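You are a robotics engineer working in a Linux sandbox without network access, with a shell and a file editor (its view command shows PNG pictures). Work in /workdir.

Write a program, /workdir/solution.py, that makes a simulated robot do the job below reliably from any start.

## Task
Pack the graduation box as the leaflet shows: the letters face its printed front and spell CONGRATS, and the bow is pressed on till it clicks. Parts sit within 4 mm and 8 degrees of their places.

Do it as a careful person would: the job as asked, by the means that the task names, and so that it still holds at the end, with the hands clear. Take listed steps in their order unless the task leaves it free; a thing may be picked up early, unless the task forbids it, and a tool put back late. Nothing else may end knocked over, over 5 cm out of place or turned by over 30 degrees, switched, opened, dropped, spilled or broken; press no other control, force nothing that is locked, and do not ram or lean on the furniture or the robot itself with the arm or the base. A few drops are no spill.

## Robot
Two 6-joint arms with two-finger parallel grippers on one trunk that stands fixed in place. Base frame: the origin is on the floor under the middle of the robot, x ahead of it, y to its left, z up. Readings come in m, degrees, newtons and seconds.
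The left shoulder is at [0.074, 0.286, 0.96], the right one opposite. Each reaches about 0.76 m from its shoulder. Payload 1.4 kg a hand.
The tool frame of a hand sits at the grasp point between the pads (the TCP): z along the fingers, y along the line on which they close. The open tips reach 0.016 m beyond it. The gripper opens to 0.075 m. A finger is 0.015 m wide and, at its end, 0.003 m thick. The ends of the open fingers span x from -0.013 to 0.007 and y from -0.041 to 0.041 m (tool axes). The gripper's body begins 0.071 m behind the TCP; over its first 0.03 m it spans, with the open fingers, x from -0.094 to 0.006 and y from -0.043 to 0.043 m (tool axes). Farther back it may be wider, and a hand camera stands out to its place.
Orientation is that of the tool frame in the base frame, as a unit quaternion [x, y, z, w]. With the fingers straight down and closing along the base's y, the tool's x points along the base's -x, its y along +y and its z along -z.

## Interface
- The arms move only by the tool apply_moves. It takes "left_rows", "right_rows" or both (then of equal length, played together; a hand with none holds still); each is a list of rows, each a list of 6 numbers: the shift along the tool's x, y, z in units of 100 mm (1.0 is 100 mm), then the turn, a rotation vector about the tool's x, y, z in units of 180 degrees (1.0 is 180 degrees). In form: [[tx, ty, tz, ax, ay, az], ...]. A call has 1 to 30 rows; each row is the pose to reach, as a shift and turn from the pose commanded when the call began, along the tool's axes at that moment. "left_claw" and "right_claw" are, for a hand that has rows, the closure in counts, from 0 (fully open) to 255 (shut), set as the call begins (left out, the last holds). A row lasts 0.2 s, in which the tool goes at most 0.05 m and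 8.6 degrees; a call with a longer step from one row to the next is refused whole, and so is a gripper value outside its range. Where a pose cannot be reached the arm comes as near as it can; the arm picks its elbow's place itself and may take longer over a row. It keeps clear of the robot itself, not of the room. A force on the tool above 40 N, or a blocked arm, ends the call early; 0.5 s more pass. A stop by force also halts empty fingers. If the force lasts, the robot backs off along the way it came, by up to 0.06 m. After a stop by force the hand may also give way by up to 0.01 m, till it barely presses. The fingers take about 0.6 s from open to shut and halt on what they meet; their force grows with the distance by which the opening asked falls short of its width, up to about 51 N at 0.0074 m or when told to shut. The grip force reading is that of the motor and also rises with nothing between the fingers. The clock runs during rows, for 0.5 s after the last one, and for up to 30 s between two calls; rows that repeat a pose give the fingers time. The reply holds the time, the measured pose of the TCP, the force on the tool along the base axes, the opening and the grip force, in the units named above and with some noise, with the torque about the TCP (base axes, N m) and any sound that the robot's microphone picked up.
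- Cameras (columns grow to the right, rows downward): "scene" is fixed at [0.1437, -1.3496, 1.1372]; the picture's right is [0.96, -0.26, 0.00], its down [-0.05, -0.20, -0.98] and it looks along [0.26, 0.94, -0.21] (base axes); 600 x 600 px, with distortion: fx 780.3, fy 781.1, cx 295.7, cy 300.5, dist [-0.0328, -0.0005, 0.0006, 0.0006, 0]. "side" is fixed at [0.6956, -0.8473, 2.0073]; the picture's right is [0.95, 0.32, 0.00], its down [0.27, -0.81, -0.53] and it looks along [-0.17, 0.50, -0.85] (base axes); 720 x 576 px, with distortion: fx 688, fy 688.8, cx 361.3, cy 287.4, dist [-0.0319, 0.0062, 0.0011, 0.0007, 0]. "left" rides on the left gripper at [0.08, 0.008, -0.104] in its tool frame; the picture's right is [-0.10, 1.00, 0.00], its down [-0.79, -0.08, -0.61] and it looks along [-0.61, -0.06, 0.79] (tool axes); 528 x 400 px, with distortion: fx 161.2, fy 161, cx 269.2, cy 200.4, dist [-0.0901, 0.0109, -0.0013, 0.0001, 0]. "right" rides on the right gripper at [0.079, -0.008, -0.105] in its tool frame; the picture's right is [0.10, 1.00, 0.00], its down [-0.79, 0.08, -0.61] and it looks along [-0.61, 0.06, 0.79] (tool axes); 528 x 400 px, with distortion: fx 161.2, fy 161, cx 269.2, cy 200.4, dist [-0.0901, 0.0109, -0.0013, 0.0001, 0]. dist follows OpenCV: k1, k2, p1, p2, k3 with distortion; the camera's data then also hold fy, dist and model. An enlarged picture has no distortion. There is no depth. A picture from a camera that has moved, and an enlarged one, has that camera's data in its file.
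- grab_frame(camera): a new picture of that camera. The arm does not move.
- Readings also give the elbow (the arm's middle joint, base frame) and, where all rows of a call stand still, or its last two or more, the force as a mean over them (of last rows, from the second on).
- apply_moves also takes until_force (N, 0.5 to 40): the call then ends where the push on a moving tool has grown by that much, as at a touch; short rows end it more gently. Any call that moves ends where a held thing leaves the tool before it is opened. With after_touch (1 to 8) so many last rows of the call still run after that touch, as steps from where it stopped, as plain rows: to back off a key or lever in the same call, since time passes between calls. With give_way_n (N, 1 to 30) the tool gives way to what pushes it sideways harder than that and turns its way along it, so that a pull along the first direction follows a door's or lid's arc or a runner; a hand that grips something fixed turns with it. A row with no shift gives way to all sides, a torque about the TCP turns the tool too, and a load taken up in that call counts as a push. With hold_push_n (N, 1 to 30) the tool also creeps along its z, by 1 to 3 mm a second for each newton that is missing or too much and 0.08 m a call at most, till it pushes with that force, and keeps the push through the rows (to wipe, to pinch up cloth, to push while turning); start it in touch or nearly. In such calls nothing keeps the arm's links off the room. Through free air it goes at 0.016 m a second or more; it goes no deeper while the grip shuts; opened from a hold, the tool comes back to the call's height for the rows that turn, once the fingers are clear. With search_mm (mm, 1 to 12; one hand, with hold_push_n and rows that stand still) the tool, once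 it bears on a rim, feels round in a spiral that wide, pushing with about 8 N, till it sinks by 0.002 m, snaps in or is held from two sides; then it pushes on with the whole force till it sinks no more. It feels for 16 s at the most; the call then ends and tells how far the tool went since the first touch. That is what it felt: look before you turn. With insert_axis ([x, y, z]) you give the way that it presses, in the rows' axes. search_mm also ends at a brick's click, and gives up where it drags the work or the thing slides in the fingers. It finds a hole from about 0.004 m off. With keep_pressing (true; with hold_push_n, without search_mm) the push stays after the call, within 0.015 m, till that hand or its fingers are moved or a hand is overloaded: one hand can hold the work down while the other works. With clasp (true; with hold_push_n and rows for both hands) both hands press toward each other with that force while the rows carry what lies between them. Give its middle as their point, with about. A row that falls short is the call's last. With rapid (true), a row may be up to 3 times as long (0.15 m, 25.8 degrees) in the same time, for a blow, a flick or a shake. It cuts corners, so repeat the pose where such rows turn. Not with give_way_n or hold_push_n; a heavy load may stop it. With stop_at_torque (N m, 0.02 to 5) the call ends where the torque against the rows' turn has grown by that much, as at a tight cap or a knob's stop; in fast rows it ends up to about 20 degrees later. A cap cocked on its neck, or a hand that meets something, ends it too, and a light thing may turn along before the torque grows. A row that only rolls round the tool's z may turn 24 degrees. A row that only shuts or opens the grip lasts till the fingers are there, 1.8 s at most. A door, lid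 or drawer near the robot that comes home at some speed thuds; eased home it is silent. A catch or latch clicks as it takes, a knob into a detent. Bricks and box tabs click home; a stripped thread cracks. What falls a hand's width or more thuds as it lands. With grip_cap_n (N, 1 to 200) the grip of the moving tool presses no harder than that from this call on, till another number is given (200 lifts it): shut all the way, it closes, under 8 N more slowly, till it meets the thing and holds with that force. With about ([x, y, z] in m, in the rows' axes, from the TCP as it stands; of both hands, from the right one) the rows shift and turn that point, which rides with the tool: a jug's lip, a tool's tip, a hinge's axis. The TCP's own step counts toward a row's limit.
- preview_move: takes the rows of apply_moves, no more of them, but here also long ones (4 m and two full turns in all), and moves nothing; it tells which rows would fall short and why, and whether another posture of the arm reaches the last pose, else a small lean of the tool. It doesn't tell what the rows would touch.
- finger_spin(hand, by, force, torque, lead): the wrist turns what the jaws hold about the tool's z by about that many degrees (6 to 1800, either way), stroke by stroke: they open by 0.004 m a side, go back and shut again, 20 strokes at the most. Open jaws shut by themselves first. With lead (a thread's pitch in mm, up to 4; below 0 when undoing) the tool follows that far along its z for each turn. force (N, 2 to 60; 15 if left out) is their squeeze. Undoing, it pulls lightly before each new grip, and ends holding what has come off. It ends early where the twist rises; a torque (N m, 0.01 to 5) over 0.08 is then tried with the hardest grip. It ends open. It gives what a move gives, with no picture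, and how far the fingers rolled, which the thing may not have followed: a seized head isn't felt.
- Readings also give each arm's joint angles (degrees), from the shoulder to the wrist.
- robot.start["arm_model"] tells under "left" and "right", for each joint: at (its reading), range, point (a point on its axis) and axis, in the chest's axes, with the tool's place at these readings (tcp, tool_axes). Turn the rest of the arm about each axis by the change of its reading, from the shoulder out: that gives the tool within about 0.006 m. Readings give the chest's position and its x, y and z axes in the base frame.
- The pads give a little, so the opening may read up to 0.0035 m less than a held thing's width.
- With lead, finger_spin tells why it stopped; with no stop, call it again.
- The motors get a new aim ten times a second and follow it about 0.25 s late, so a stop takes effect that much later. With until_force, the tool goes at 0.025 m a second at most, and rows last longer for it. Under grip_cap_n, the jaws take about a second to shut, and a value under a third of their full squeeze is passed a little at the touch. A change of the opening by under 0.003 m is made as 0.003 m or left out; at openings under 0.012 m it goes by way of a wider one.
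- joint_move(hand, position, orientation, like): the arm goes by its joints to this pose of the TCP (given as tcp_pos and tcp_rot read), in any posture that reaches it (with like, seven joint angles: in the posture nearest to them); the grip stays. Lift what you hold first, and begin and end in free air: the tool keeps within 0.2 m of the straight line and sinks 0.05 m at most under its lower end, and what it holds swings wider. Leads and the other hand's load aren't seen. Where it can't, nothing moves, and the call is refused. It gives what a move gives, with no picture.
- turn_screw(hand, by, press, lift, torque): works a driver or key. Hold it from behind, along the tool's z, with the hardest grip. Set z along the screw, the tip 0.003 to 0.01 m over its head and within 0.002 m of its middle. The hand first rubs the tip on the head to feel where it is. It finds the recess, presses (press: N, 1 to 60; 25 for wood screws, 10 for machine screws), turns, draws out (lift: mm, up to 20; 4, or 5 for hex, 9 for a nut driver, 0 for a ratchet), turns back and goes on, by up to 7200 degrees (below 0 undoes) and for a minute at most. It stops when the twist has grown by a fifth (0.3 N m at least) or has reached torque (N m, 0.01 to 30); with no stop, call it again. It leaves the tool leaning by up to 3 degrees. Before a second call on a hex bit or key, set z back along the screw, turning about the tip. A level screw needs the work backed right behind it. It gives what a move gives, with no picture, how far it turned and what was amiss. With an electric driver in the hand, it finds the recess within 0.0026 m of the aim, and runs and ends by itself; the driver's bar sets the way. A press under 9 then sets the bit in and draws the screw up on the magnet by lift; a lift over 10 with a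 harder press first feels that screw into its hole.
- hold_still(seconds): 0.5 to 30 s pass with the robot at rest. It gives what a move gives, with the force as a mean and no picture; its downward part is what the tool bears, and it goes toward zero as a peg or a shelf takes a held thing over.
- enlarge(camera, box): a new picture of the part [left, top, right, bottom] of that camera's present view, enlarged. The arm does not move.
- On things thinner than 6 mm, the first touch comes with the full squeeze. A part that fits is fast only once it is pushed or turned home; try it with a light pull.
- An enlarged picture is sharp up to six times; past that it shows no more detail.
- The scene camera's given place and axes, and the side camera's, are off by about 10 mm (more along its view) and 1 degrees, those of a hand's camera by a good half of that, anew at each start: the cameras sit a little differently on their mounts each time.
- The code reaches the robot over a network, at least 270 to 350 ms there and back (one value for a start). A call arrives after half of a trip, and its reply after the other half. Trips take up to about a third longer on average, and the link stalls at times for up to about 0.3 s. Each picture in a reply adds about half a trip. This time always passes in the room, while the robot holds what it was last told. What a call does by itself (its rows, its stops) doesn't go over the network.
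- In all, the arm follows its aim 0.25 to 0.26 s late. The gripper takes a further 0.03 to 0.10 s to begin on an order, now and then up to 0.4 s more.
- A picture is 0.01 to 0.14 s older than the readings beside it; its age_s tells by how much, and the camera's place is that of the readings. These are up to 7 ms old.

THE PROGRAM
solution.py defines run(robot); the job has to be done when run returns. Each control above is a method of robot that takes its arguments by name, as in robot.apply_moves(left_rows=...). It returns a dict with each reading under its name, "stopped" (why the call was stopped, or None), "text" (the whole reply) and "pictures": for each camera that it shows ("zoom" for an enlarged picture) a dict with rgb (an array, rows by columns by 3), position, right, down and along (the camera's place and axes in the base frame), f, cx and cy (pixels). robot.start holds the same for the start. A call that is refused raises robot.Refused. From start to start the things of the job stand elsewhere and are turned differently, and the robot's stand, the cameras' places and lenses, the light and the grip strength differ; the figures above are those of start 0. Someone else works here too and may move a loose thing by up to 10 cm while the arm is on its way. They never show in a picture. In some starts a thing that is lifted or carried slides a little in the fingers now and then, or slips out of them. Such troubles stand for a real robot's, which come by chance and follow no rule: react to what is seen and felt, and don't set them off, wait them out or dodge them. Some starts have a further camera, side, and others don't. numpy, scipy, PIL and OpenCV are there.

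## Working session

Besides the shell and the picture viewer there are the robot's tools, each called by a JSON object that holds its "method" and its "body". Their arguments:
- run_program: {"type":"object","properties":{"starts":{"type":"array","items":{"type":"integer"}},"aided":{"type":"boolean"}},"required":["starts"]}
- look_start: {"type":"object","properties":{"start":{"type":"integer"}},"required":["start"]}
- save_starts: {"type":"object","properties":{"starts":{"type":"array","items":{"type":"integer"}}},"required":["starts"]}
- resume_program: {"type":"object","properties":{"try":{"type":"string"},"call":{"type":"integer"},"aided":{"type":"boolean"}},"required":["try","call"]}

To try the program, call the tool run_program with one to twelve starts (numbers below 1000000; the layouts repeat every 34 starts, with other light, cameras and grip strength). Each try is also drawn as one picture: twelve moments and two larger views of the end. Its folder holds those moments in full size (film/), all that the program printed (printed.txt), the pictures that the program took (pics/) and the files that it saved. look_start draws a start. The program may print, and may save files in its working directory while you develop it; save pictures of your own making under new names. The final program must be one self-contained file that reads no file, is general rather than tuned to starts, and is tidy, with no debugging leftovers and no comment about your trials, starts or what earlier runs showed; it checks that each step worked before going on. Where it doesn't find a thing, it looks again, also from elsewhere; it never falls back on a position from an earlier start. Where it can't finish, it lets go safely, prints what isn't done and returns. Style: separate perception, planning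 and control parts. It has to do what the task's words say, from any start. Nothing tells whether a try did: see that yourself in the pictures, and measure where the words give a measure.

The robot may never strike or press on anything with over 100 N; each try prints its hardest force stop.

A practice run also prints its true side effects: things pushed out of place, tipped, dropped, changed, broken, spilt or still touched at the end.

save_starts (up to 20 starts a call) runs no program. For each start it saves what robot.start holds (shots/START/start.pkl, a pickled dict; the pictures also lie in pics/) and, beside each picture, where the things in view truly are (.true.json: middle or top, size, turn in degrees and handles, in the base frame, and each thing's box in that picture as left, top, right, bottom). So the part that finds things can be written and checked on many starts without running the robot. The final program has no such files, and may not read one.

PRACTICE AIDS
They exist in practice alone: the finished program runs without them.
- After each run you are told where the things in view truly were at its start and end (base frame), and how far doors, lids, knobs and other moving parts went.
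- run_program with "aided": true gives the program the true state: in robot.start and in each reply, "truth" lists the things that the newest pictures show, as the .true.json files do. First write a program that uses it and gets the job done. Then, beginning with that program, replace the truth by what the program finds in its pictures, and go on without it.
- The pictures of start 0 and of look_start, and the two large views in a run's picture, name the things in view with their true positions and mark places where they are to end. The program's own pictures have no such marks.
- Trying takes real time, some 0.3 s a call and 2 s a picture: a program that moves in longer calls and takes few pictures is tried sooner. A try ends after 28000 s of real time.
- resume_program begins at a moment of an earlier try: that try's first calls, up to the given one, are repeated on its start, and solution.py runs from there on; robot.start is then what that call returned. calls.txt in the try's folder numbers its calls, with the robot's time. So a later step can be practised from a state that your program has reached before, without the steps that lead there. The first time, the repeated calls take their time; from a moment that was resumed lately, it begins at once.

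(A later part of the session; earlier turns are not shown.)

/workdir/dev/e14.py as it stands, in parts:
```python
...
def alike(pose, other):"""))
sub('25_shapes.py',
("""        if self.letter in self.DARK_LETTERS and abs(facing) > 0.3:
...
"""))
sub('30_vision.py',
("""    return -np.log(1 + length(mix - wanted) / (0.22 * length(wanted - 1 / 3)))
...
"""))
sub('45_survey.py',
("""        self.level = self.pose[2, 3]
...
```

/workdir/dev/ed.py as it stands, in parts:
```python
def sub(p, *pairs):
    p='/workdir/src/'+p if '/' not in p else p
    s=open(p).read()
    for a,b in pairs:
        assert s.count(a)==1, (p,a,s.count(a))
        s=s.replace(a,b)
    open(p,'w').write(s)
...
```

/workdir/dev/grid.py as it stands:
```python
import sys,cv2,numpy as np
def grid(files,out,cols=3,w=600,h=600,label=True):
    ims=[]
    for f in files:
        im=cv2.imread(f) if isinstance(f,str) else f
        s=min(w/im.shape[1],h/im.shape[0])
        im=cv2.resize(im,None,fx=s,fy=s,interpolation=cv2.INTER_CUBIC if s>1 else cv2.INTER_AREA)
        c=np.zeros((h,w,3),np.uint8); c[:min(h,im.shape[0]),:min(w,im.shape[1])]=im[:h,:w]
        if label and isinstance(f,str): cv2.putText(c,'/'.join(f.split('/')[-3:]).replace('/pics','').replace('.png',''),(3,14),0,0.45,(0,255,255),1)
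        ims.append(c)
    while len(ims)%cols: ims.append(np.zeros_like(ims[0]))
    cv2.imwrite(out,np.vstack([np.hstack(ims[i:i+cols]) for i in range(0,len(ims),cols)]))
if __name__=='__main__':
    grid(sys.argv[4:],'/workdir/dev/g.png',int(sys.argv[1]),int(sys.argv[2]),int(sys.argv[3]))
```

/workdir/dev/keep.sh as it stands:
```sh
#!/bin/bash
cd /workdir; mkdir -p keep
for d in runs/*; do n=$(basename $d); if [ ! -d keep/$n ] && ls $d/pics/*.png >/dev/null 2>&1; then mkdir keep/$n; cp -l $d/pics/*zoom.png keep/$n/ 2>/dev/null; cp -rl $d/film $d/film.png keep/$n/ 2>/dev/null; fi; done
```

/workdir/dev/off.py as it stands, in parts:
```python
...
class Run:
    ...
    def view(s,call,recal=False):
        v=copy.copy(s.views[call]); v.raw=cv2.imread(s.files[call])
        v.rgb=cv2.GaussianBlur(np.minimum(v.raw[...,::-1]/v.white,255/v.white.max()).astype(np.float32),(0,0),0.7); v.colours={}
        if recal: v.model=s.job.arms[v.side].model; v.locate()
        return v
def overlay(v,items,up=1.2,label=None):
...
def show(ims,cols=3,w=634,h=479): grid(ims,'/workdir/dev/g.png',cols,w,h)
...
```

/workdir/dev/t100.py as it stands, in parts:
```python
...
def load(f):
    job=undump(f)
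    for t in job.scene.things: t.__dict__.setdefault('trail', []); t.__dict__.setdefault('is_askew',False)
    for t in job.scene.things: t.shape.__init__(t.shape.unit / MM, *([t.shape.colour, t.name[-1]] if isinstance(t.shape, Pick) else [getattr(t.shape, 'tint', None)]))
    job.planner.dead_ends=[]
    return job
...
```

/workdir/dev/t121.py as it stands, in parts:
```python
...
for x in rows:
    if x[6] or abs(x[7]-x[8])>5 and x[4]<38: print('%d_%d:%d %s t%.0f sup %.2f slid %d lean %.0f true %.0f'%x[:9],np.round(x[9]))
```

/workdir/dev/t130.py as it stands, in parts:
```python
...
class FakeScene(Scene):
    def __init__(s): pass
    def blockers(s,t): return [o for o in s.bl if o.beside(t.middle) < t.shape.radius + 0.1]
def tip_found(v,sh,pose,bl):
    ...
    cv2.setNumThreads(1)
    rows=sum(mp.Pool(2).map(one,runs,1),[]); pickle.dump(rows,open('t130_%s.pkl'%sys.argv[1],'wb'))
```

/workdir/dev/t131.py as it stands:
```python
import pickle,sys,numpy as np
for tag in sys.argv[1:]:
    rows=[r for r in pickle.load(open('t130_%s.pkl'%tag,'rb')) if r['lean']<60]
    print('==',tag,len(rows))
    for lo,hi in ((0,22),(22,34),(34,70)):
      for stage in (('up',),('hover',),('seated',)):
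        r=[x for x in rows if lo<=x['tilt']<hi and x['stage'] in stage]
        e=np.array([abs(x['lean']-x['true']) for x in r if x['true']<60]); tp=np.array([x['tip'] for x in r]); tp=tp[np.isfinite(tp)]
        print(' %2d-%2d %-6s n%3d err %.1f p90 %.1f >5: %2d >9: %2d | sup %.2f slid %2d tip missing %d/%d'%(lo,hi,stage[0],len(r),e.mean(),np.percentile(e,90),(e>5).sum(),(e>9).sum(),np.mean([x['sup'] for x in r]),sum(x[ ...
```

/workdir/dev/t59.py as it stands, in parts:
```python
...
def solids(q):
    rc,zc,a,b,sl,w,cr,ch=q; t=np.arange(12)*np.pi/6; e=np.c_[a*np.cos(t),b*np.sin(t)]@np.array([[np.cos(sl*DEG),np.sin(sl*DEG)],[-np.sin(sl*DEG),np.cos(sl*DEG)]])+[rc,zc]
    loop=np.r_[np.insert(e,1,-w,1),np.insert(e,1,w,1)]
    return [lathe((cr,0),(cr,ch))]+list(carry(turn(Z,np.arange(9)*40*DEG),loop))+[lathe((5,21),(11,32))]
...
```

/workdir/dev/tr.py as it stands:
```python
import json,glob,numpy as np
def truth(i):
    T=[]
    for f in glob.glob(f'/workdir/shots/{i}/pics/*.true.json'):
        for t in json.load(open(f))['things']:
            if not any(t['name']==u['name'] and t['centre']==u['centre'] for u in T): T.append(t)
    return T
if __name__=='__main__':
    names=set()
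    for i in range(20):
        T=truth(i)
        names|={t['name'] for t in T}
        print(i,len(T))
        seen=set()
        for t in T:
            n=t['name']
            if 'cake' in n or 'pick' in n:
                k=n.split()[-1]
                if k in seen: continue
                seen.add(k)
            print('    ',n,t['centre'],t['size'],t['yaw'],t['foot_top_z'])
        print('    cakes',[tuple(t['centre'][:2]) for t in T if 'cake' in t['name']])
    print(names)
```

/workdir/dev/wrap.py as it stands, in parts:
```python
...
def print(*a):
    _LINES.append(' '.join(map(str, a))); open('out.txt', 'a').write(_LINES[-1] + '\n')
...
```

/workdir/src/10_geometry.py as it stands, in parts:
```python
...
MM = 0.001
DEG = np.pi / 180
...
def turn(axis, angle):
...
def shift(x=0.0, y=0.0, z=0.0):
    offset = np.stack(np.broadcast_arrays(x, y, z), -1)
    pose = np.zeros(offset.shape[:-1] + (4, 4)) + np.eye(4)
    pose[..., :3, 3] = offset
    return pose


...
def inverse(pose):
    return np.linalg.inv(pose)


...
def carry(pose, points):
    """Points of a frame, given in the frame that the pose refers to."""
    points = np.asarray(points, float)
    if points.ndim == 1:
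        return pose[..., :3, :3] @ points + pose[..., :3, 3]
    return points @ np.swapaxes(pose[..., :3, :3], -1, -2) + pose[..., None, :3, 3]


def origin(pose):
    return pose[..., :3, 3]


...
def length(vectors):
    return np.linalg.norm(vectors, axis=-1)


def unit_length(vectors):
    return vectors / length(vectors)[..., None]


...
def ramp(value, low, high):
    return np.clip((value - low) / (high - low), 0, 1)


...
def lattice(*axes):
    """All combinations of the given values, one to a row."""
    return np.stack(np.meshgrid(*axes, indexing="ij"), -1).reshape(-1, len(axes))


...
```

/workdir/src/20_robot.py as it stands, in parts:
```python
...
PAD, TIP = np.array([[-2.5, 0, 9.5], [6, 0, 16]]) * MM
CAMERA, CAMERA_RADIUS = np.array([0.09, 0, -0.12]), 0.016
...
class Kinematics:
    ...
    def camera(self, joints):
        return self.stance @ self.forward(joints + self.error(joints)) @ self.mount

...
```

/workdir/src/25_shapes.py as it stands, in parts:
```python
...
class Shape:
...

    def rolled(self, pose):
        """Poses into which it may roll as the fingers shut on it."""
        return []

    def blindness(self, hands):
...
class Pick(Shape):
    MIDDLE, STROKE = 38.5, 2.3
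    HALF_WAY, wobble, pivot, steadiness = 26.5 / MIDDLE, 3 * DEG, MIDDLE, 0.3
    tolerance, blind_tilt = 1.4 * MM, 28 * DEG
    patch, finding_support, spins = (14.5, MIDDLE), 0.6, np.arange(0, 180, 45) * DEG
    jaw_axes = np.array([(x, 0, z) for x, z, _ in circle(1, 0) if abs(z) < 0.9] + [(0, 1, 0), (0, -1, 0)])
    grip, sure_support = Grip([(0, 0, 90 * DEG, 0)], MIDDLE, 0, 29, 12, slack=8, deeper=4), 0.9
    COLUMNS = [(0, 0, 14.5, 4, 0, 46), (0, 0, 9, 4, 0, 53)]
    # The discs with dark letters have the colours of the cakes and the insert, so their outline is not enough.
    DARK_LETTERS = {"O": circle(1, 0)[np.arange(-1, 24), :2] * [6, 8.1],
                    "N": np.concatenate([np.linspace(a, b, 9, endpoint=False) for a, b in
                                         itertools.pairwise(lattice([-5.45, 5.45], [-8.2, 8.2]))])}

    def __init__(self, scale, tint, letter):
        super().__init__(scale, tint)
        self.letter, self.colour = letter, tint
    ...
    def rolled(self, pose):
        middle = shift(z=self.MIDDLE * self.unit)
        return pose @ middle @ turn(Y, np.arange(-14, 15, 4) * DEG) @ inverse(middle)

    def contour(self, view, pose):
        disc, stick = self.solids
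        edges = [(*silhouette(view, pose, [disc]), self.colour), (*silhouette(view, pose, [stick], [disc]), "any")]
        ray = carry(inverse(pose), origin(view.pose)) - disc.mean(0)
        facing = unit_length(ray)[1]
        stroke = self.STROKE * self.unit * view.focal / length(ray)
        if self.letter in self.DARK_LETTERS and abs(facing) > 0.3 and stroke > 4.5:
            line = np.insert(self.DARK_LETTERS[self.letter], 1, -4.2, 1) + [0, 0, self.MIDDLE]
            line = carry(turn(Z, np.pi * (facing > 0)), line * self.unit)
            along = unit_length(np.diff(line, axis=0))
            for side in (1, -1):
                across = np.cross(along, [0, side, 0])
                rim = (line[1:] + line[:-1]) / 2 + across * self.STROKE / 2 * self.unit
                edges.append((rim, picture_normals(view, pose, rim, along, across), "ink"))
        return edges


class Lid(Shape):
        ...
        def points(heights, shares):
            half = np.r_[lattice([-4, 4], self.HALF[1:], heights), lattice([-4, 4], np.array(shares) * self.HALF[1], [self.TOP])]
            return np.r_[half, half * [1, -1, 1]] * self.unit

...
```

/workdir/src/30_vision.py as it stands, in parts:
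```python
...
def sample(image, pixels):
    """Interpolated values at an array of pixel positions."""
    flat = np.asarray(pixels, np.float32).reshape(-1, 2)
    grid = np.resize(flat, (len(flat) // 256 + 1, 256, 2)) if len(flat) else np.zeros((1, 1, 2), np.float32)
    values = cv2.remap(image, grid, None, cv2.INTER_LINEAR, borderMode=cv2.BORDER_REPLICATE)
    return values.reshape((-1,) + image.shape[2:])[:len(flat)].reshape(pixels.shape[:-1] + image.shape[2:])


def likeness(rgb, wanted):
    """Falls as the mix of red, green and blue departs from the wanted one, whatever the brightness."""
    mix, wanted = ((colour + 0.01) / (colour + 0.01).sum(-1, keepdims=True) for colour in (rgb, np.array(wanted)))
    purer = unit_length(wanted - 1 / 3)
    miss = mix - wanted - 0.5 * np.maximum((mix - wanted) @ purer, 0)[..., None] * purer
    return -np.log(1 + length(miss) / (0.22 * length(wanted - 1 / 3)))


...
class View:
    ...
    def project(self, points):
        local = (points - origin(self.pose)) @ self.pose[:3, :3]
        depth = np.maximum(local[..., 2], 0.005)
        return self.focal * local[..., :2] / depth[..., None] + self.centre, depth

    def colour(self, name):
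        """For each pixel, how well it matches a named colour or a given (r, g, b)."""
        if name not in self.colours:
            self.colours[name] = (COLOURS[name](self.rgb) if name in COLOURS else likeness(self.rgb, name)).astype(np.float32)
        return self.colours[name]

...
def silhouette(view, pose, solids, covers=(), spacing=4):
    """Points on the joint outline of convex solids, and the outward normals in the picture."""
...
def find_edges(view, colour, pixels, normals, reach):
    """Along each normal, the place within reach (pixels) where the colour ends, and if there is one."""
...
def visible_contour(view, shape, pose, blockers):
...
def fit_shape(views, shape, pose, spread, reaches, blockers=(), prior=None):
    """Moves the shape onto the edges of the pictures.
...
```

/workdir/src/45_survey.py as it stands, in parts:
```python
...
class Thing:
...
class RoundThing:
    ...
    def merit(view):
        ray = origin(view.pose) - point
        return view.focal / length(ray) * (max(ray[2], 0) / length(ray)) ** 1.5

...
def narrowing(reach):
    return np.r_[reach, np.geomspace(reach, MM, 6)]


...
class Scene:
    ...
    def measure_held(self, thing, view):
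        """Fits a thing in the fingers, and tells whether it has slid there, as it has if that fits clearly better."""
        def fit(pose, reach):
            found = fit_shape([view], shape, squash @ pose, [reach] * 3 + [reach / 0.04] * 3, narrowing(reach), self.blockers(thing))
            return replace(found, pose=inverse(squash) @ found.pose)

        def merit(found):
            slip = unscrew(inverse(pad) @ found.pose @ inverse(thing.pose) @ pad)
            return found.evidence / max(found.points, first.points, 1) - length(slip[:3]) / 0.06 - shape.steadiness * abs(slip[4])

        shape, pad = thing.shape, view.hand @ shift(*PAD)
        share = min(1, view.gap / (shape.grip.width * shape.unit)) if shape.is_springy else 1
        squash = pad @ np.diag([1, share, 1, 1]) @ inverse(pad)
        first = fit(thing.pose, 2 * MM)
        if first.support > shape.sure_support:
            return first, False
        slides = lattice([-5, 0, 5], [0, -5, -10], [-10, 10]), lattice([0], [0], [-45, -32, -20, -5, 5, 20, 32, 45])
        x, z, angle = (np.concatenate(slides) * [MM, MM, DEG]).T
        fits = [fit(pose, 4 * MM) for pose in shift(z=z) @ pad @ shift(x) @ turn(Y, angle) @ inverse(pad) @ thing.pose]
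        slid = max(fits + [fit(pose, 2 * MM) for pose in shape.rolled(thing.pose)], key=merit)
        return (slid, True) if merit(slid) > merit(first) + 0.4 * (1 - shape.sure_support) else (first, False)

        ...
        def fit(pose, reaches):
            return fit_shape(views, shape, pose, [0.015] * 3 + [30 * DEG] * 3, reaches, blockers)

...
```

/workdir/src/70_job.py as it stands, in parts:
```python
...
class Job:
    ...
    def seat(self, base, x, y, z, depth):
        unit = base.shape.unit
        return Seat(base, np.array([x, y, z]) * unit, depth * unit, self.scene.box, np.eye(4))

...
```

```bash
cd /workdir/dev; cat ed.py; python - <<'EOF'
from ed import *
sub('25_shapes',("""        edges = [(*silhouette(view, pose, [disc]), self.colour), (*silhouette(view, pose, [stick], [disc]), "any")]
""","""        points, normals = silhouette(view, pose, [stick], [disc])
        # The tip counts threefold, since little else tells how far the stick has swung towards the camera.
        tip = np.repeat(np.flatnonzero(points[:, 2] < 1.9 * self.unit), 2)
        edges = [(*silhouette(view, pose, [disc]), self.colour), (points, normals, "any"), (points[tip], normals[tip], "any")]
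"""))
EOF
export OMP_NUM_THREADS=1; python t130.py tip3; python t131.py tip3
```

```text
def sub(p, *pairs):
    p='/workdir/src/'+p if '/' not in p else p
    s=open(p).read()
    for a,b in pairs:
        assert s.count(a)==1, (p,a,s.count(a))
        s=s.replace(a,b)
    open(p,'w').write(s)
def cut(p,a,b,new):
    p='/workdir/src/'+p if '/' not in p else p
    s=open(p).read(); i=s.index(a); j=s.index(b,i+1) if b else len(s)
    open(p,'w').write(s[:i]+new+s[j:])
== tip3 602
  0-22 up     n 43 err 1.2 p90 2.0 >5:  0 >9:  0 | sup 0.96 slid  4 tip missing 1/42
  0-22 hover  n 85 err 1.2 p90 1.9 >5:  0 >9:  0 | sup 0.96 slid  0 tip missing 0/78
  0-22 seated n 86 err 0.5 p90 1.0 >5:  0 >9:  0 | sup 0.97 slid  0 tip missing 0/0
 22-34 up     n 46 err 2.5 p90 3.8 >5:  3 >9:  3 | sup 0.91 slid  5 tip missing 8/46
 22-34 hover  n 91 err 2.6 p90 2.9 >5:  6 >9:  6 | sup 0.93 slid  3 tip missing 6/91
 22-34 seated n 79 err 1.6 p90 1.4 >5:  4 >9:  4 | sup 0.96 slid  2 tip missing 0/0
 34-70 up     n 39 err 2.3 p90 5.4 >5:  4 >9:  1 | sup 0.88 slid  9 tip missing 7/34
 34-70 hover  n 85 err 2.6 p90 6.0 >5: 10 >9:  2 | sup 0.91 slid  8 tip missing 11/68
 34-70 seated n 48 err 2.7 p90 6.2 >5:  7 >9:  3 | sup 0.93 slid  1 tip missing 0/6Traceback (most recent call last):
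  File "<stdin>", line 2, in <module>
  File "/workdir/dev/ed.py", line 4, in sub
    s=open(p).read()
      ~~~~^^^
FileNotFoundError: [Errno 2] No such file or directory: '/workdir/src/25_shapes'
```

```bash
cd /workdir/dev; python - <<'EOF' && export OMP_NUM_THREADS=1 && python t130.py tip3 && python t131.py tip3
from ed import *
sub('25_shapes.py',("""        edges = [(*silhouette(view, pose, [disc]), self.colour), (*silhouette(view, pose, [stick], [disc]), "any")]
""","""        points, normals = silhouette(view, pose, [stick], [disc])
        # The tip counts threefold, since little else tells how far the stick has swung towards the camera.
        tip = np.repeat(np.flatnonzero(points[:, 2] < 1.9 * self.unit), 2)
        edges = [(*silhouette(view, pose, [disc]), self.colour), (points, normals, "any"), (points[tip], normals[tip], "any")]
"""))
EOF
cat > t132.py <<'EOF'
# t132.py tag [view from count]: lists bad fits, and draws them
from off import *
import pickle
rows=[r for r in pickle.load(open('t130_%s.pkl'%sys.argv[1],'rb')) if r['lean']<60 and (abs(r['lean']-r['true'])>5 or r['tip']<0.3)]
if len(sys.argv)==2:
    print('; '.join('%d_%d:%d %s%s t%.0f s%.2f%s l%.0f/%.0f tip%.1f'%(r['n'],r['st'],r['c'],r['L'],r['stage'][0],r['tilt'],r['sup'],'S'*r['slid'],r['lean'],r['true'],r['tip']) for r in rows))
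else:
    all_=pickle.load(open('t130_%s.pkl'%sys.argv[1],'rb')); Rs={}; ims=[]
    for a in sys.argv[2:]:
        r=next(r for r in all_ if '%d_%d:%d'%(r['n'],r['st'],r['c'])==a); R=Rs[r['n'],r['st']]=Rs.get((r['n'],r['st'])) or Run(r['n'],r['st'])
        v=R.view(r['c']); sh=Pick(r['unit']/MM,r['col'],r['L']); items=[]; pose=r['pose']
        x=[x for x in R.notes if x['kind']=='hold' and x['calls'][-1]==r['c']][0]; bl=[Thing('',s,p) for s,p in x['blockers']]
        for p,nn,col in visible_contour(v,sh,pose,bl):
            px,d=v.project(carry(pose,p)); e,f=find_edges(v,col,px,nn,max(2.5,MM*v.focal/d.mean())); f&=length(e-px)<2*(0.35+v.focal/d*MM/6)
            items+=[(p[f],pose,(0,255,0)),(p[~f],pose,(0,0,255))]
        im=overlay(v,items,1.4,' '); m=v.project(carry(pose,[0,0,0.028]))[0]*1.4; x0,y0=np.clip((m-[190,200]).astype(int),0,[739-380,560-400])
        im=im[y0:y0+400,x0:x0+380].copy(); cv2.putText(im,a+' l%.0f/%.0f s%.2f'%(r['lean'],r['true'],r['sup']),(3,14),0,0.55,(0,255,255),1); ims.append(im)
    show(ims,5,380,400)
EOF
python t132.py tip3
```

```text
== tip3 602
  0-22 up     n 43 err 1.4 p90 2.3 >5:  0 >9:  0 | sup 0.96 slid  4 tip missing 0/42
  0-22 hover  n 85 err 1.1 p90 1.9 >5:  0 >9:  0 | sup 0.96 slid  1 tip missing 1/78
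  0-22 seated n 86 err 0.5 p90 1.1 >5:  0 >9:  0 | sup 0.97 slid  0 tip missing 0/0
 22-34 up     n 46 err 2.2 p90 3.7 >5:  4 >9:  2 | sup 0.89 slid  5 tip missing 7/46
 22-34 hover  n 91 err 1.6 p90 2.9 >5:  1 >9:  1 | sup 0.93 slid  4 tip missing 1/91
 22-34 seated n 79 err 1.2 p90 1.3 >5:  3 >9:  2 | sup 0.96 slid  1 tip missing 0/0
 34-70 up     n 39 err 2.3 p90 4.2 >5:  3 >9:  1 | sup 0.89 slid 10 tip missing 1/34
 34-70 hover  n 85 err 2.8 p90 5.9 >5: 10 >9:  2 | sup 0.92 slid 14 tip missing 0/68
 34-70 seated n 48 err 3.0 p90 6.6 >5:  8 >9:  3 | sup 0.93 slid  1 tip missing 0/5
64_15:713 Ru t28 s0.93 l5/0 tip0.8; 64_2:530 Nh t20 s0.89 l2/2 tip0.2; 64_14:622 Nu t32 s0.80S l3/3 tip0.2; 66_19:889 Os t48 s0.73 l1/7 tipnan; 66_19:892 Os t48 s0.67 l1/11 tipnan; 66_19:897 Ou t48 s0.59 l2/12 tipnan; 66_19:908 Oh t48 s0.65S l15/8 tipnan; 66_19:914 Oh t48 s0.69S l14/1 tipnan; 66_19:919 Os t48 s0.55 l13/1 tipnan; 66_19:922 Os t48 s0.61S l14/1 tipnan; 66_19:1154 Gh t55 s0.93 l3/8 tip1.0; 66_19:1188 Gs t55 s0.77 l2/8 tipnan; 66_19:1347 Rs t44 s0.97 l20/28 tipnan; 66_19:1392 Rh t44 s0.95 l21/26 tip1.0; 66_19:1400 Rs t44 s1.00 l23/30 tipnan; 66_9:1535 Tu t54 s0.74 l9/nan tip0.2; 71_39:556 Cu t28 s0.85S l12/5 tip0.0; 71_39:561 Ch t28 s0.73 l1/14 tip0.2; 71_39:566 Cs t28 s0.93 l5/19 tipnan; 71_39:571 Cu t28 s0.86 l2/13 tip0.2; 71_39:608 Cs t28 s0.92 l15/24 tipnan; 71_39:613 Cu t28 s0.82 l7/19 tip0.4; 71_39:623 Cs t28 s0.81 l6/27 tipnan; 71_39:729 Cu t35 s0.86 l1/7 tipnan; 71_39:734 Ch t35 s0.86 l0/7 tipnan; 71_39:740 Ch t35 s0.88 l0/7 tipnan; 71_39:745 Cs t35 s0.85 l2/8 tipnan; 71_39:750 Cu t35 s0.88 l0/8 tipnan; 71_39:761 Ch t35 s0.90S l14/4 tipnan; 71_39:767 Ch t35 s0.90S l17/9 tipnan; 71_39:773 Ch t35 s0.83 l16/8 tipnan; 71_39:779 Ch t35 s0.90 l20/13 tipnan; 71_41:684 Su t28 s0.67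 l1/nan tip0.0; 71_41:760 Ru t28 s0.80 l3/0 tip0.2; 71_41:831 Au t28 s0.72 l3/2 tip0.2; 71_86:709 Ru t24 s0.73 l2/1 tip0.0
```

```bash
cd /workdir/dev; python t132.py tip3 64_14:622 71_39:556 71_39:561 71_39:566 71_39:571 71_39:623 71_41:684 71_41:760 71_41:831 71_86:709
```

```text
(no output)
```

View /workdir/dev/g.png

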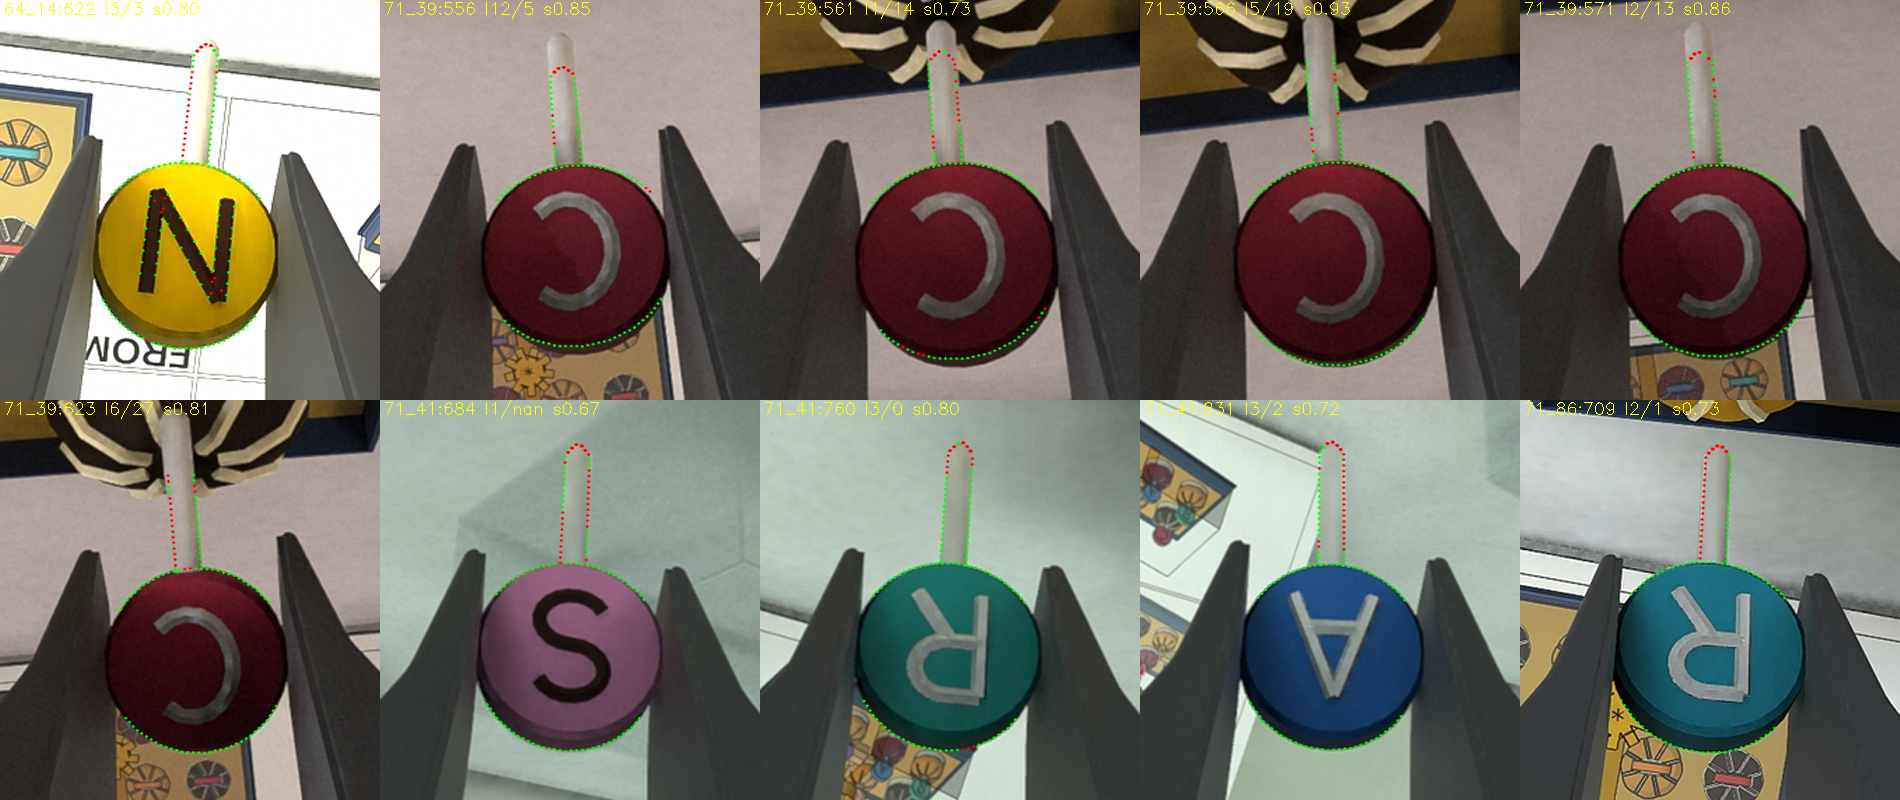

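```bash
cd /workdir/dev; cat > t133.py <<'EOF'
from off import *
R=Run(71,39)
for c in (556,561):
    x=[x for x in R.notes if x['kind']=='hold' and x['calls'][-1]==c][0]; v=R.view(c); sh=x['shape']; pose=x['fit'].pose
    p,n=silhouette(v,pose,[sh.solids[0]]); px=v.project(carry(pose,p))[0]; i=np.argmax(px[:,1])
    pts=px[i]+np.arange(-12,14,2)[:,None]*n[i]
    print(np.round(sh.colour,2)); print(np.round(sample(v.rgb,pts).T,2)); print(np.round(sample(v.colour(sh.colour),pts),2))
EOF
python t133.py
```

```text
[0.85 0.27 0.37]
[[0.34 0.34 0.34 0.29 0.24 0.24 0.29 0.32 0.32 0.63 0.85 0.86 0.85]
 [0.09 0.09 0.09 0.07 0.05 0.07 0.15 0.2  0.21 0.53 0.74 0.73 0.73]
 [0.12 0.12 0.12 0.1  0.08 0.1  0.17 0.22 0.19 0.4  0.53 0.51 0.51]]
[-0.32 -0.37 -0.33 -0.39 -0.52 -0.17 -1.01 -1.29 -1.3  -1.51 -1.54 -1.53 -1.53]
[0.85 0.27 0.37]
[[0.34 0.34 0.31 0.23 0.19 0.2  0.28 0.32 0.32 0.57 1.01 1.04 1.03]
 [0.09 0.09 0.08 0.05 0.04 0.04 0.14 0.19 0.2  0.5  1.01 1.04 1.03]
 [0.12 0.13 0.11 0.07 0.05 0.06 0.15 0.2  0.2  0.5  1.   1.03 1.02]]
[-0.4  -0.28 -0.35 -0.58 -0.58 -0.48 -0.93 -1.23 -1.26 -1.59 -1.71 -1.71 -1.71]
```

```bash
cd /workdir/dev; python - <<'EOF' && export OMP_NUM_THREADS=1 && python t130.py sheen && python t131.py sheen && python t132.py sheen
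from ed import *
sub('30_vision.py',("""    purer = unit_length(wanted - 1 / 3)
    miss = mix - wanted - 0.5 * np.maximum((mix - wanted) @ purer, 0)[..., None] * purer
    return -np.log(1 + length(miss) / (0.22 * length(wanted - 1 / 3)))
""","""    miss, purer = (mix - wanted) / length(wanted - 1 / 3), unit_length(wanted - 1 / 3)
    # Shade makes a colour purer, and sheen makes it somewhat paler.
    excess = miss @ purer
    allowed = np.where(excess > 0, 0.5 * excess, excess * np.maximum(1 + excess, 0))
    return -np.log(1 + length(miss - allowed[..., None] * purer) / 0.22)
"""))
EOF
```

```text
== sheen 602
  0-22 up     n 43 err 1.4 p90 2.3 >5:  0 >9:  0 | sup 0.96 slid  4 tip missing 0/42
  0-22 hover  n 85 err 1.1 p90 1.8 >5:  0 >9:  0 | sup 0.96 slid  1 tip missing 1/78
  0-22 seated n 86 err 0.7 p90 1.1 >5:  1 >9:  1 | sup 0.96 slid  1 tip missing 0/0
 22-34 up     n 46 err 1.8 p90 2.8 >5:  2 >9:  1 | sup 0.90 slid  5 tip missing 4/46
 22-34 hover  n 91 err 1.5 p90 2.9 >5:  0 >9:  0 | sup 0.93 slid  4 tip missing 0/91
 22-34 seated n 79 err 1.1 p90 1.5 >5:  3 >9:  2 | sup 0.97 slid  0 tip missing 0/0
 34-70 up     n 39 err 1.9 p90 3.5 >5:  2 >9:  0 | sup 0.89 slid  9 tip missing 1/34
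 34-70 hover  n 85 err 2.3 p90 5.3 >5: 10 >9:  0 | sup 0.91 slid  7 tip missing 0/68
 34-70 seated n 48 err 1.9 p90 4.6 >5:  3 >9:  0 | sup 0.93 slid  4 tip missing 0/5
64_15:713 Ru t28 s0.94 l5/0 tip0.8; 64_2:462 Cs t8 s0.84S l14/0 tipnan; 64_2:530 Nh t20 s0.89 l2/2 tip0.2; 66_19:1122 Gh t55 s0.89S l12/7 tip1.0; 66_19:1128 Gh t55 s0.99 l1/8 tip0.8; 66_19:1142 Gh t55 s0.98 l1/7 tip1.0; 66_19:1154 Gh t55 s0.93 l2/8 tip1.0; 66_19:1160 Gh t55 s0.90 l3/8 tip0.7; 66_19:1166 Gh t55 s0.99 l3/8 tip1.0; 66_19:1339 Rh t44 s0.90 l17/23 tip1.0; 66_19:1347 Rs t44 s0.96 l20/28 tipnan; 66_19:1392 Rh t44 s0.95 l21/26 tip1.0; 66_19:1400 Rs t44 s0.98 l23/30 tipnan; 66_9:1535 Tu t54 s0.72 l9/nan tip0.2; 71_39:566 Cs t28 s0.94 l13/19 tipnan; 71_39:608 Cs t28 s0.91 l13/24 tipnan; 71_39:613 Cu t28 s0.82 l7/19 tip0.4; 71_39:623 Cs t28 s0.81 l3/27 tipnan; 71_39:729 Cu t35 s0.88 l1/7 tipnan; 71_39:734 Ch t35 s0.87 l0/7 tipnan; 71_39:740 Ch t35 s0.88 l0/7 tipnan; 71_39:745 Cs t35 s0.84 l2/8 tipnan; 71_39:750 Cu t35 s0.85 l0/8 tipnan; 71_41:684 Su t28 s0.67 l1/nan tip0.0; 71_41:760 Ru t28 s0.83 l2/0 tip0.2; 71_41:831 Au t28 s0.72 l3/2 tip0.2; 71_86:709 Ru t24 s0.73 l2/1 tip0.0
```

```bash
cd /workdir/dev; python t132.py sheen 64_2:462 71_39:566 71_39:608 71_39:613 71_39:623 71_39:729 71_39:745 66_19:1154 66_19:1347 64_15:713
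```

```text
(no output)
```

View /workdir/dev/g.png

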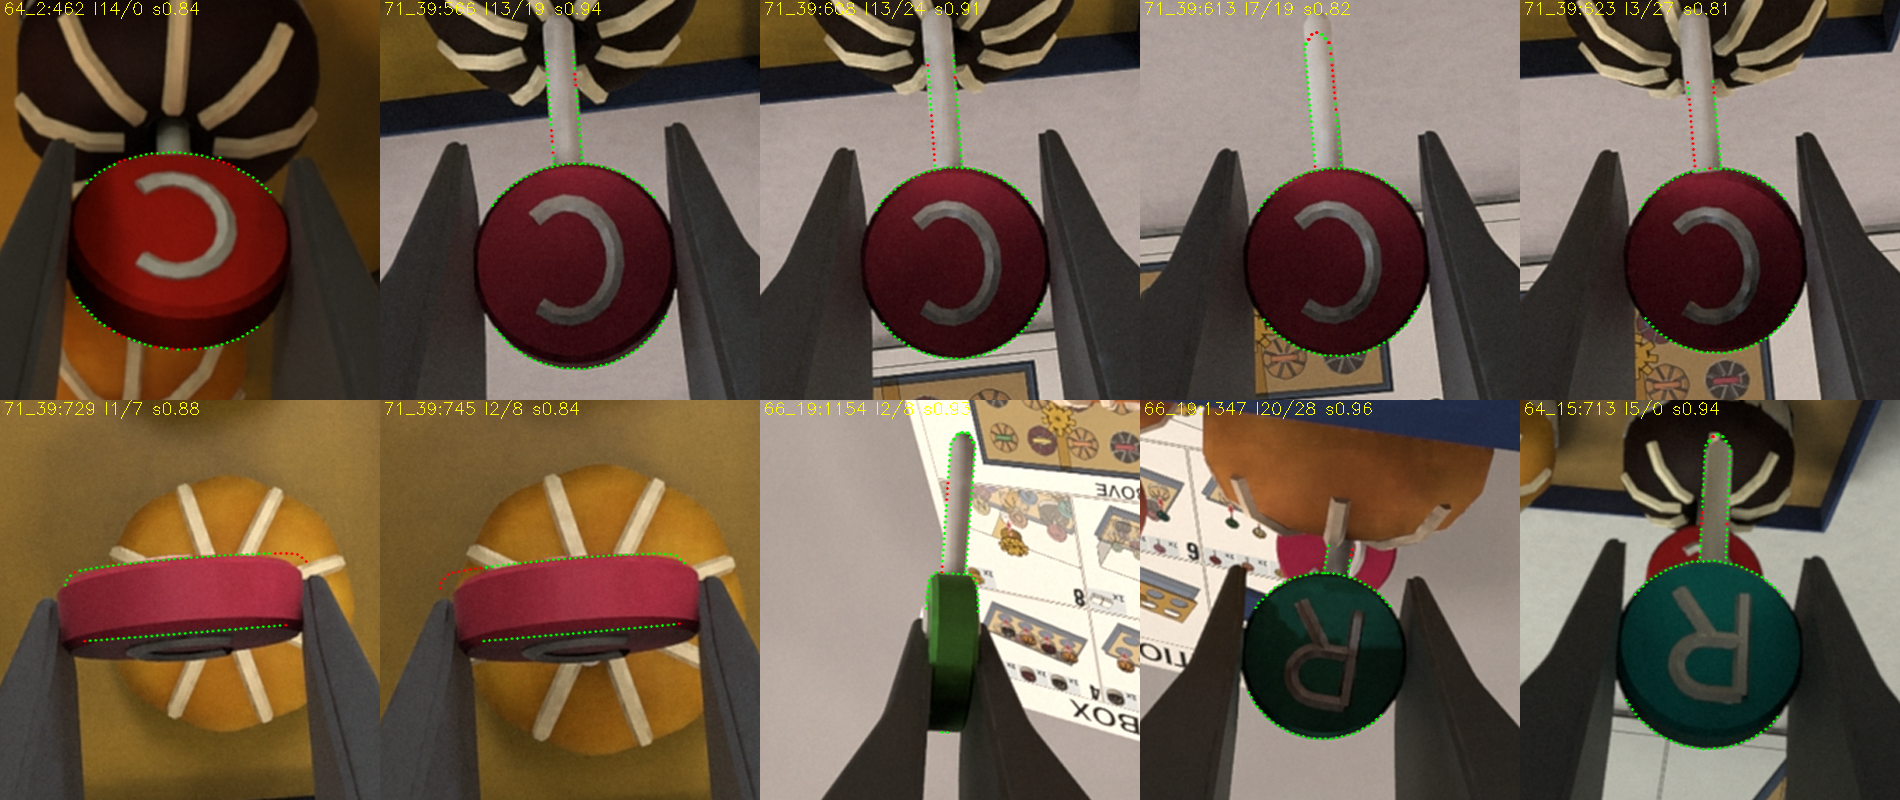

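```bash
cd /workdir/dev; sed -i 's/ns\[:14\]/ns[:20]/' t130.py; python - <<'EOF' && export OMP_NUM_THREADS=1 && python t130.py v3 && python t131.py v3 && python t132.py v3
from ed import *
sub('30_vision.py',("""    allowed = np.where(excess > 0, 0.5 * excess, excess * np.maximum(1 + excess, 0))
""","""    allowed = excess * np.clip(0.85 + excess, 0, 0.5)
"""))
sub('45_survey.py',("""        def fit(pose, reach):
            found = fit_shape([view], shape, squash @ pose, [reach] * 3 + [reach / 0.04] * 3, narrowing(reach), self.blockers(thing))
""","""        def fit(pose, reach, blockers):
            found = fit_shape([view], shape, squash @ pose, [reach] * 3 + [reach / 0.04] * 3, narrowing(reach), blockers)
"""),
("""            return found.evidence / max(found.points, first.points, 1) - length(slip[:3]) / 0.06 - shape.steadiness * abs(slip[4])
""","""            evidence = found.evidence - 0.35 * max(found.points - first.points, 0)
            return evidence / max(first.points, 1) - length(slip[:3]) / 0.06 - shape.steadiness * abs(slip[4])
"""),
("""        shape, pad = thing.shape, view.hand @ shift(*PAD)
""","""        shape, pad, blockers = thing.shape, view.hand @ shift(*PAD), self.blockers(thing)
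"""),
("first = fit(thing.pose, 2 * MM)","first = fit(thing.pose, 2 * MM, blockers)"),
("""        fits = [fit(pose, 4 * MM) for pose in shift(z=z) @ pad @ shift(x) @ turn(Y, angle) @ inverse(pad) @ thing.pose]
        slid = max(fits + [fit(pose, 2 * MM) for pose in shape.rolled(thing.pose)], key=merit)
""","""        fits = [fit(pose, 4 * MM, blockers) for pose in shift(z=z) @ pad @ shift(x) @ turn(Y, angle) @ inverse(pad) @ thing.pose]
        slid = max(fits + [fit(pose, 2 * MM, []) for pose in shape.swung(thing.pose)], key=merit)
"""))
sub('25_shapes.py',("""    def rolled(self, pose):
        middle = shift(z=self.MIDDLE * self.unit)
        return pose @ middle @ turn(Y, np.arange(-14, 15, 4) * DEG) @ inverse(middle)
""","""    def swung(self, pose):
        middle, (roll, pitch) = shift(z=self.MIDDLE * self.unit), self.SWINGS.T
        return pose @ middle @ turn(X, pitch) @ turn(Y, roll) @ inverse(middle)

    def blindness(self, hands):
        \"\"\"From straight above, the disc hides the stick.\"\"\"
        return super().blindness(hands) + 12 * ramp(unit_length(carry(hands, CAMERA) - origin(hands))[..., 2], 0.9, 0.96)
"""),
("""    def rolled(self, pose):
        \"\"\"Poses into which it may roll as the fingers shut on it.\"\"\"
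""","""    def swung(self, pose):
        \"\"\"Poses into which it may turn as the fingers shut on it, or as it misses its seat.\"\"\"
"""),
("""slack=8, deeper=4), 0.9
""","""slack=8, deeper=4), 0.95
    SWINGS = np.r_[lattice(np.arange(-14, 15, 4), [0]), lattice([-4, 0, 4], [-24, -14, -7, 7, 14, 24])] * DEG
"""))
sub('45_survey.py',("merit(first) + 0.4 * (1 - shape.sure_support)","merit(first) + 0.025 + 0.3 * (1 - shape.sure_support)"))
EOF
```

```text
== v3 628
  0-22 up     n 43 err 1.4 p90 2.3 >5:  0 >9:  0 | sup 0.96 slid  4 tip missing 0/42
  0-22 hover  n 85 err 1.1 p90 2.0 >5:  0 >9:  0 | sup 0.96 slid  5 tip missing 1/78
  0-22 seated n 86 err 0.5 p90 1.0 >5:  0 >9:  0 | sup 0.96 slid  1 tip missing 0/0
 22-34 up     n 46 err 2.2 p90 3.3 >5:  3 >9:  1 | sup 0.90 slid  5 tip missing 6/46
 22-34 hover  n 91 err 1.5 p90 2.9 >5:  0 >9:  0 | sup 0.93 slid  6 tip missing 0/91
 22-34 seated n 81 err 1.1 p90 1.8 >5:  4 >9:  1 | sup 0.97 slid  1 tip missing 0/0
 34-70 up     n 46 err 2.5 p90 5.5 >5:  6 >9:  1 | sup 0.88 slid 13 tip missing 2/41
 34-70 hover  n 95 err 2.8 p90 5.7 >5: 16 >9:  1 | sup 0.91 slid 13 tip missing 1/78
 34-70 seated n 55 err 2.5 p90 6.2 >5:  9 >9:  0 | sup 0.94 slid  3 tip missing 1/5
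64_15:713 Ru t28 s0.94 l5/0 tip0.8; 64_2:530 Nh t20 s0.89 l2/2 tip0.2; 64_14:622 Nu t32 s0.80S l3/3 tip0.2; 66_19:701 Cs t54 s0.90 l11/4 tipnan; 66_19:716 Cs t54 s0.94 l1/6 tipnan; 66_19:889 Os t48 s0.71 l2/7 tipnan; 66_19:1204 Gh t55 s0.80S l1/7 tip0.9; 66_19:1210 Gh t55 s0.79 l1/6 tip0.8; 66_19:1215 Gs t55 s0.85 l1/8 tipnan; 66_19:1347 Rs t44 s0.96 l20/28 tipnan; 66_19:1392 Rh t44 s0.95 l21/26 tip1.0; 66_19:1400 Rs t44 s0.98 l23/30 tipnan; 66_9:863 Gu t67 s0.94 l22/13 tip0.9; 66_9:866 Gh t67 s0.70 l26/16 tip0.3; 66_9:869 Gs t67 s0.83 l25/18 tip1.0; 66_9:986 Rh t54 s0.89 l6/0 tip0.9; 66_9:992 Rh t54 s0.93 l3/8 tip0.7; 66_9:998 Rh t54 s0.96 l4/9 tip0.9; 66_9:1003 Rs t54 s0.98 l5/10 tipnan; 66_9:1007 Ru t54 s0.98 l3/9 tip1.0; 66_9:1012 Rh t54 s0.95 l2/8 tip1.0; 66_9:1033 Ru t54 s0.98 l4/9 tip1.0; 66_9:1059 Rh t54 s0.97 l4/9 tip0.9; 66_9:1065 Rh t54 s0.96 l3/9 tip1.0; 66_9:1075 Ru t54 s0.81 l3/9 tip1.0; 66_9:1535 Tu t54 s0.77S l7/nan tip0.2; 66_9:1541 Ts t54 s0.95S l8/nan tip0.3; 71_39:581 Cs t28 s0.91 l9/16 tipnan; 71_39:586 Cu t28 s0.81 l11/19 tip0.0; 71_39:608 Cs t28 s0.87 l8/24 tipnan; 71_39:613 Cu t28 s0.80 l2/19 tip0.5; 71_39:623 Cs t28 s0.82 l19/27 tipnan; 71_39:626 Cs t28 s0.90S l39/44 tipnan; 71_39:729 Cu t35 s0.88 l1/7 tipnan; 71_39:734 Ch t35 s0.87 l0/7 tipnan; 71_39:740 Ch t35 s0.88 l0/7 tipnan; 71_39:745 Cs t35 s0.84 l2/8 tipnan; 71_39:750 Cu t35 s0.83 l0/8 tipnan; 71_39:755 Ch t35 s0.84 l1/8 tipnan; 71_39:767 Ch t35 s0.82 l2/9 tipnan; 71_39:773 Ch t35 s0.85 l3/8 tipnan; 71_39:779 Ch t35 s0.79 l6/13 tipnan; 71_39:785 Cu t35 s0.76S l45/41 tip0.0; 71_41:684 Su t28 s0.67 l1/nan tip0.0; 71_41:760 Ru t28 s0.83 l2/0 tip0.2; 71_41:831 Au t28 s0.72 l3/2 tip0.2; 71_86:709 Ru t24 s0.73 l2/1 tip0.0
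```

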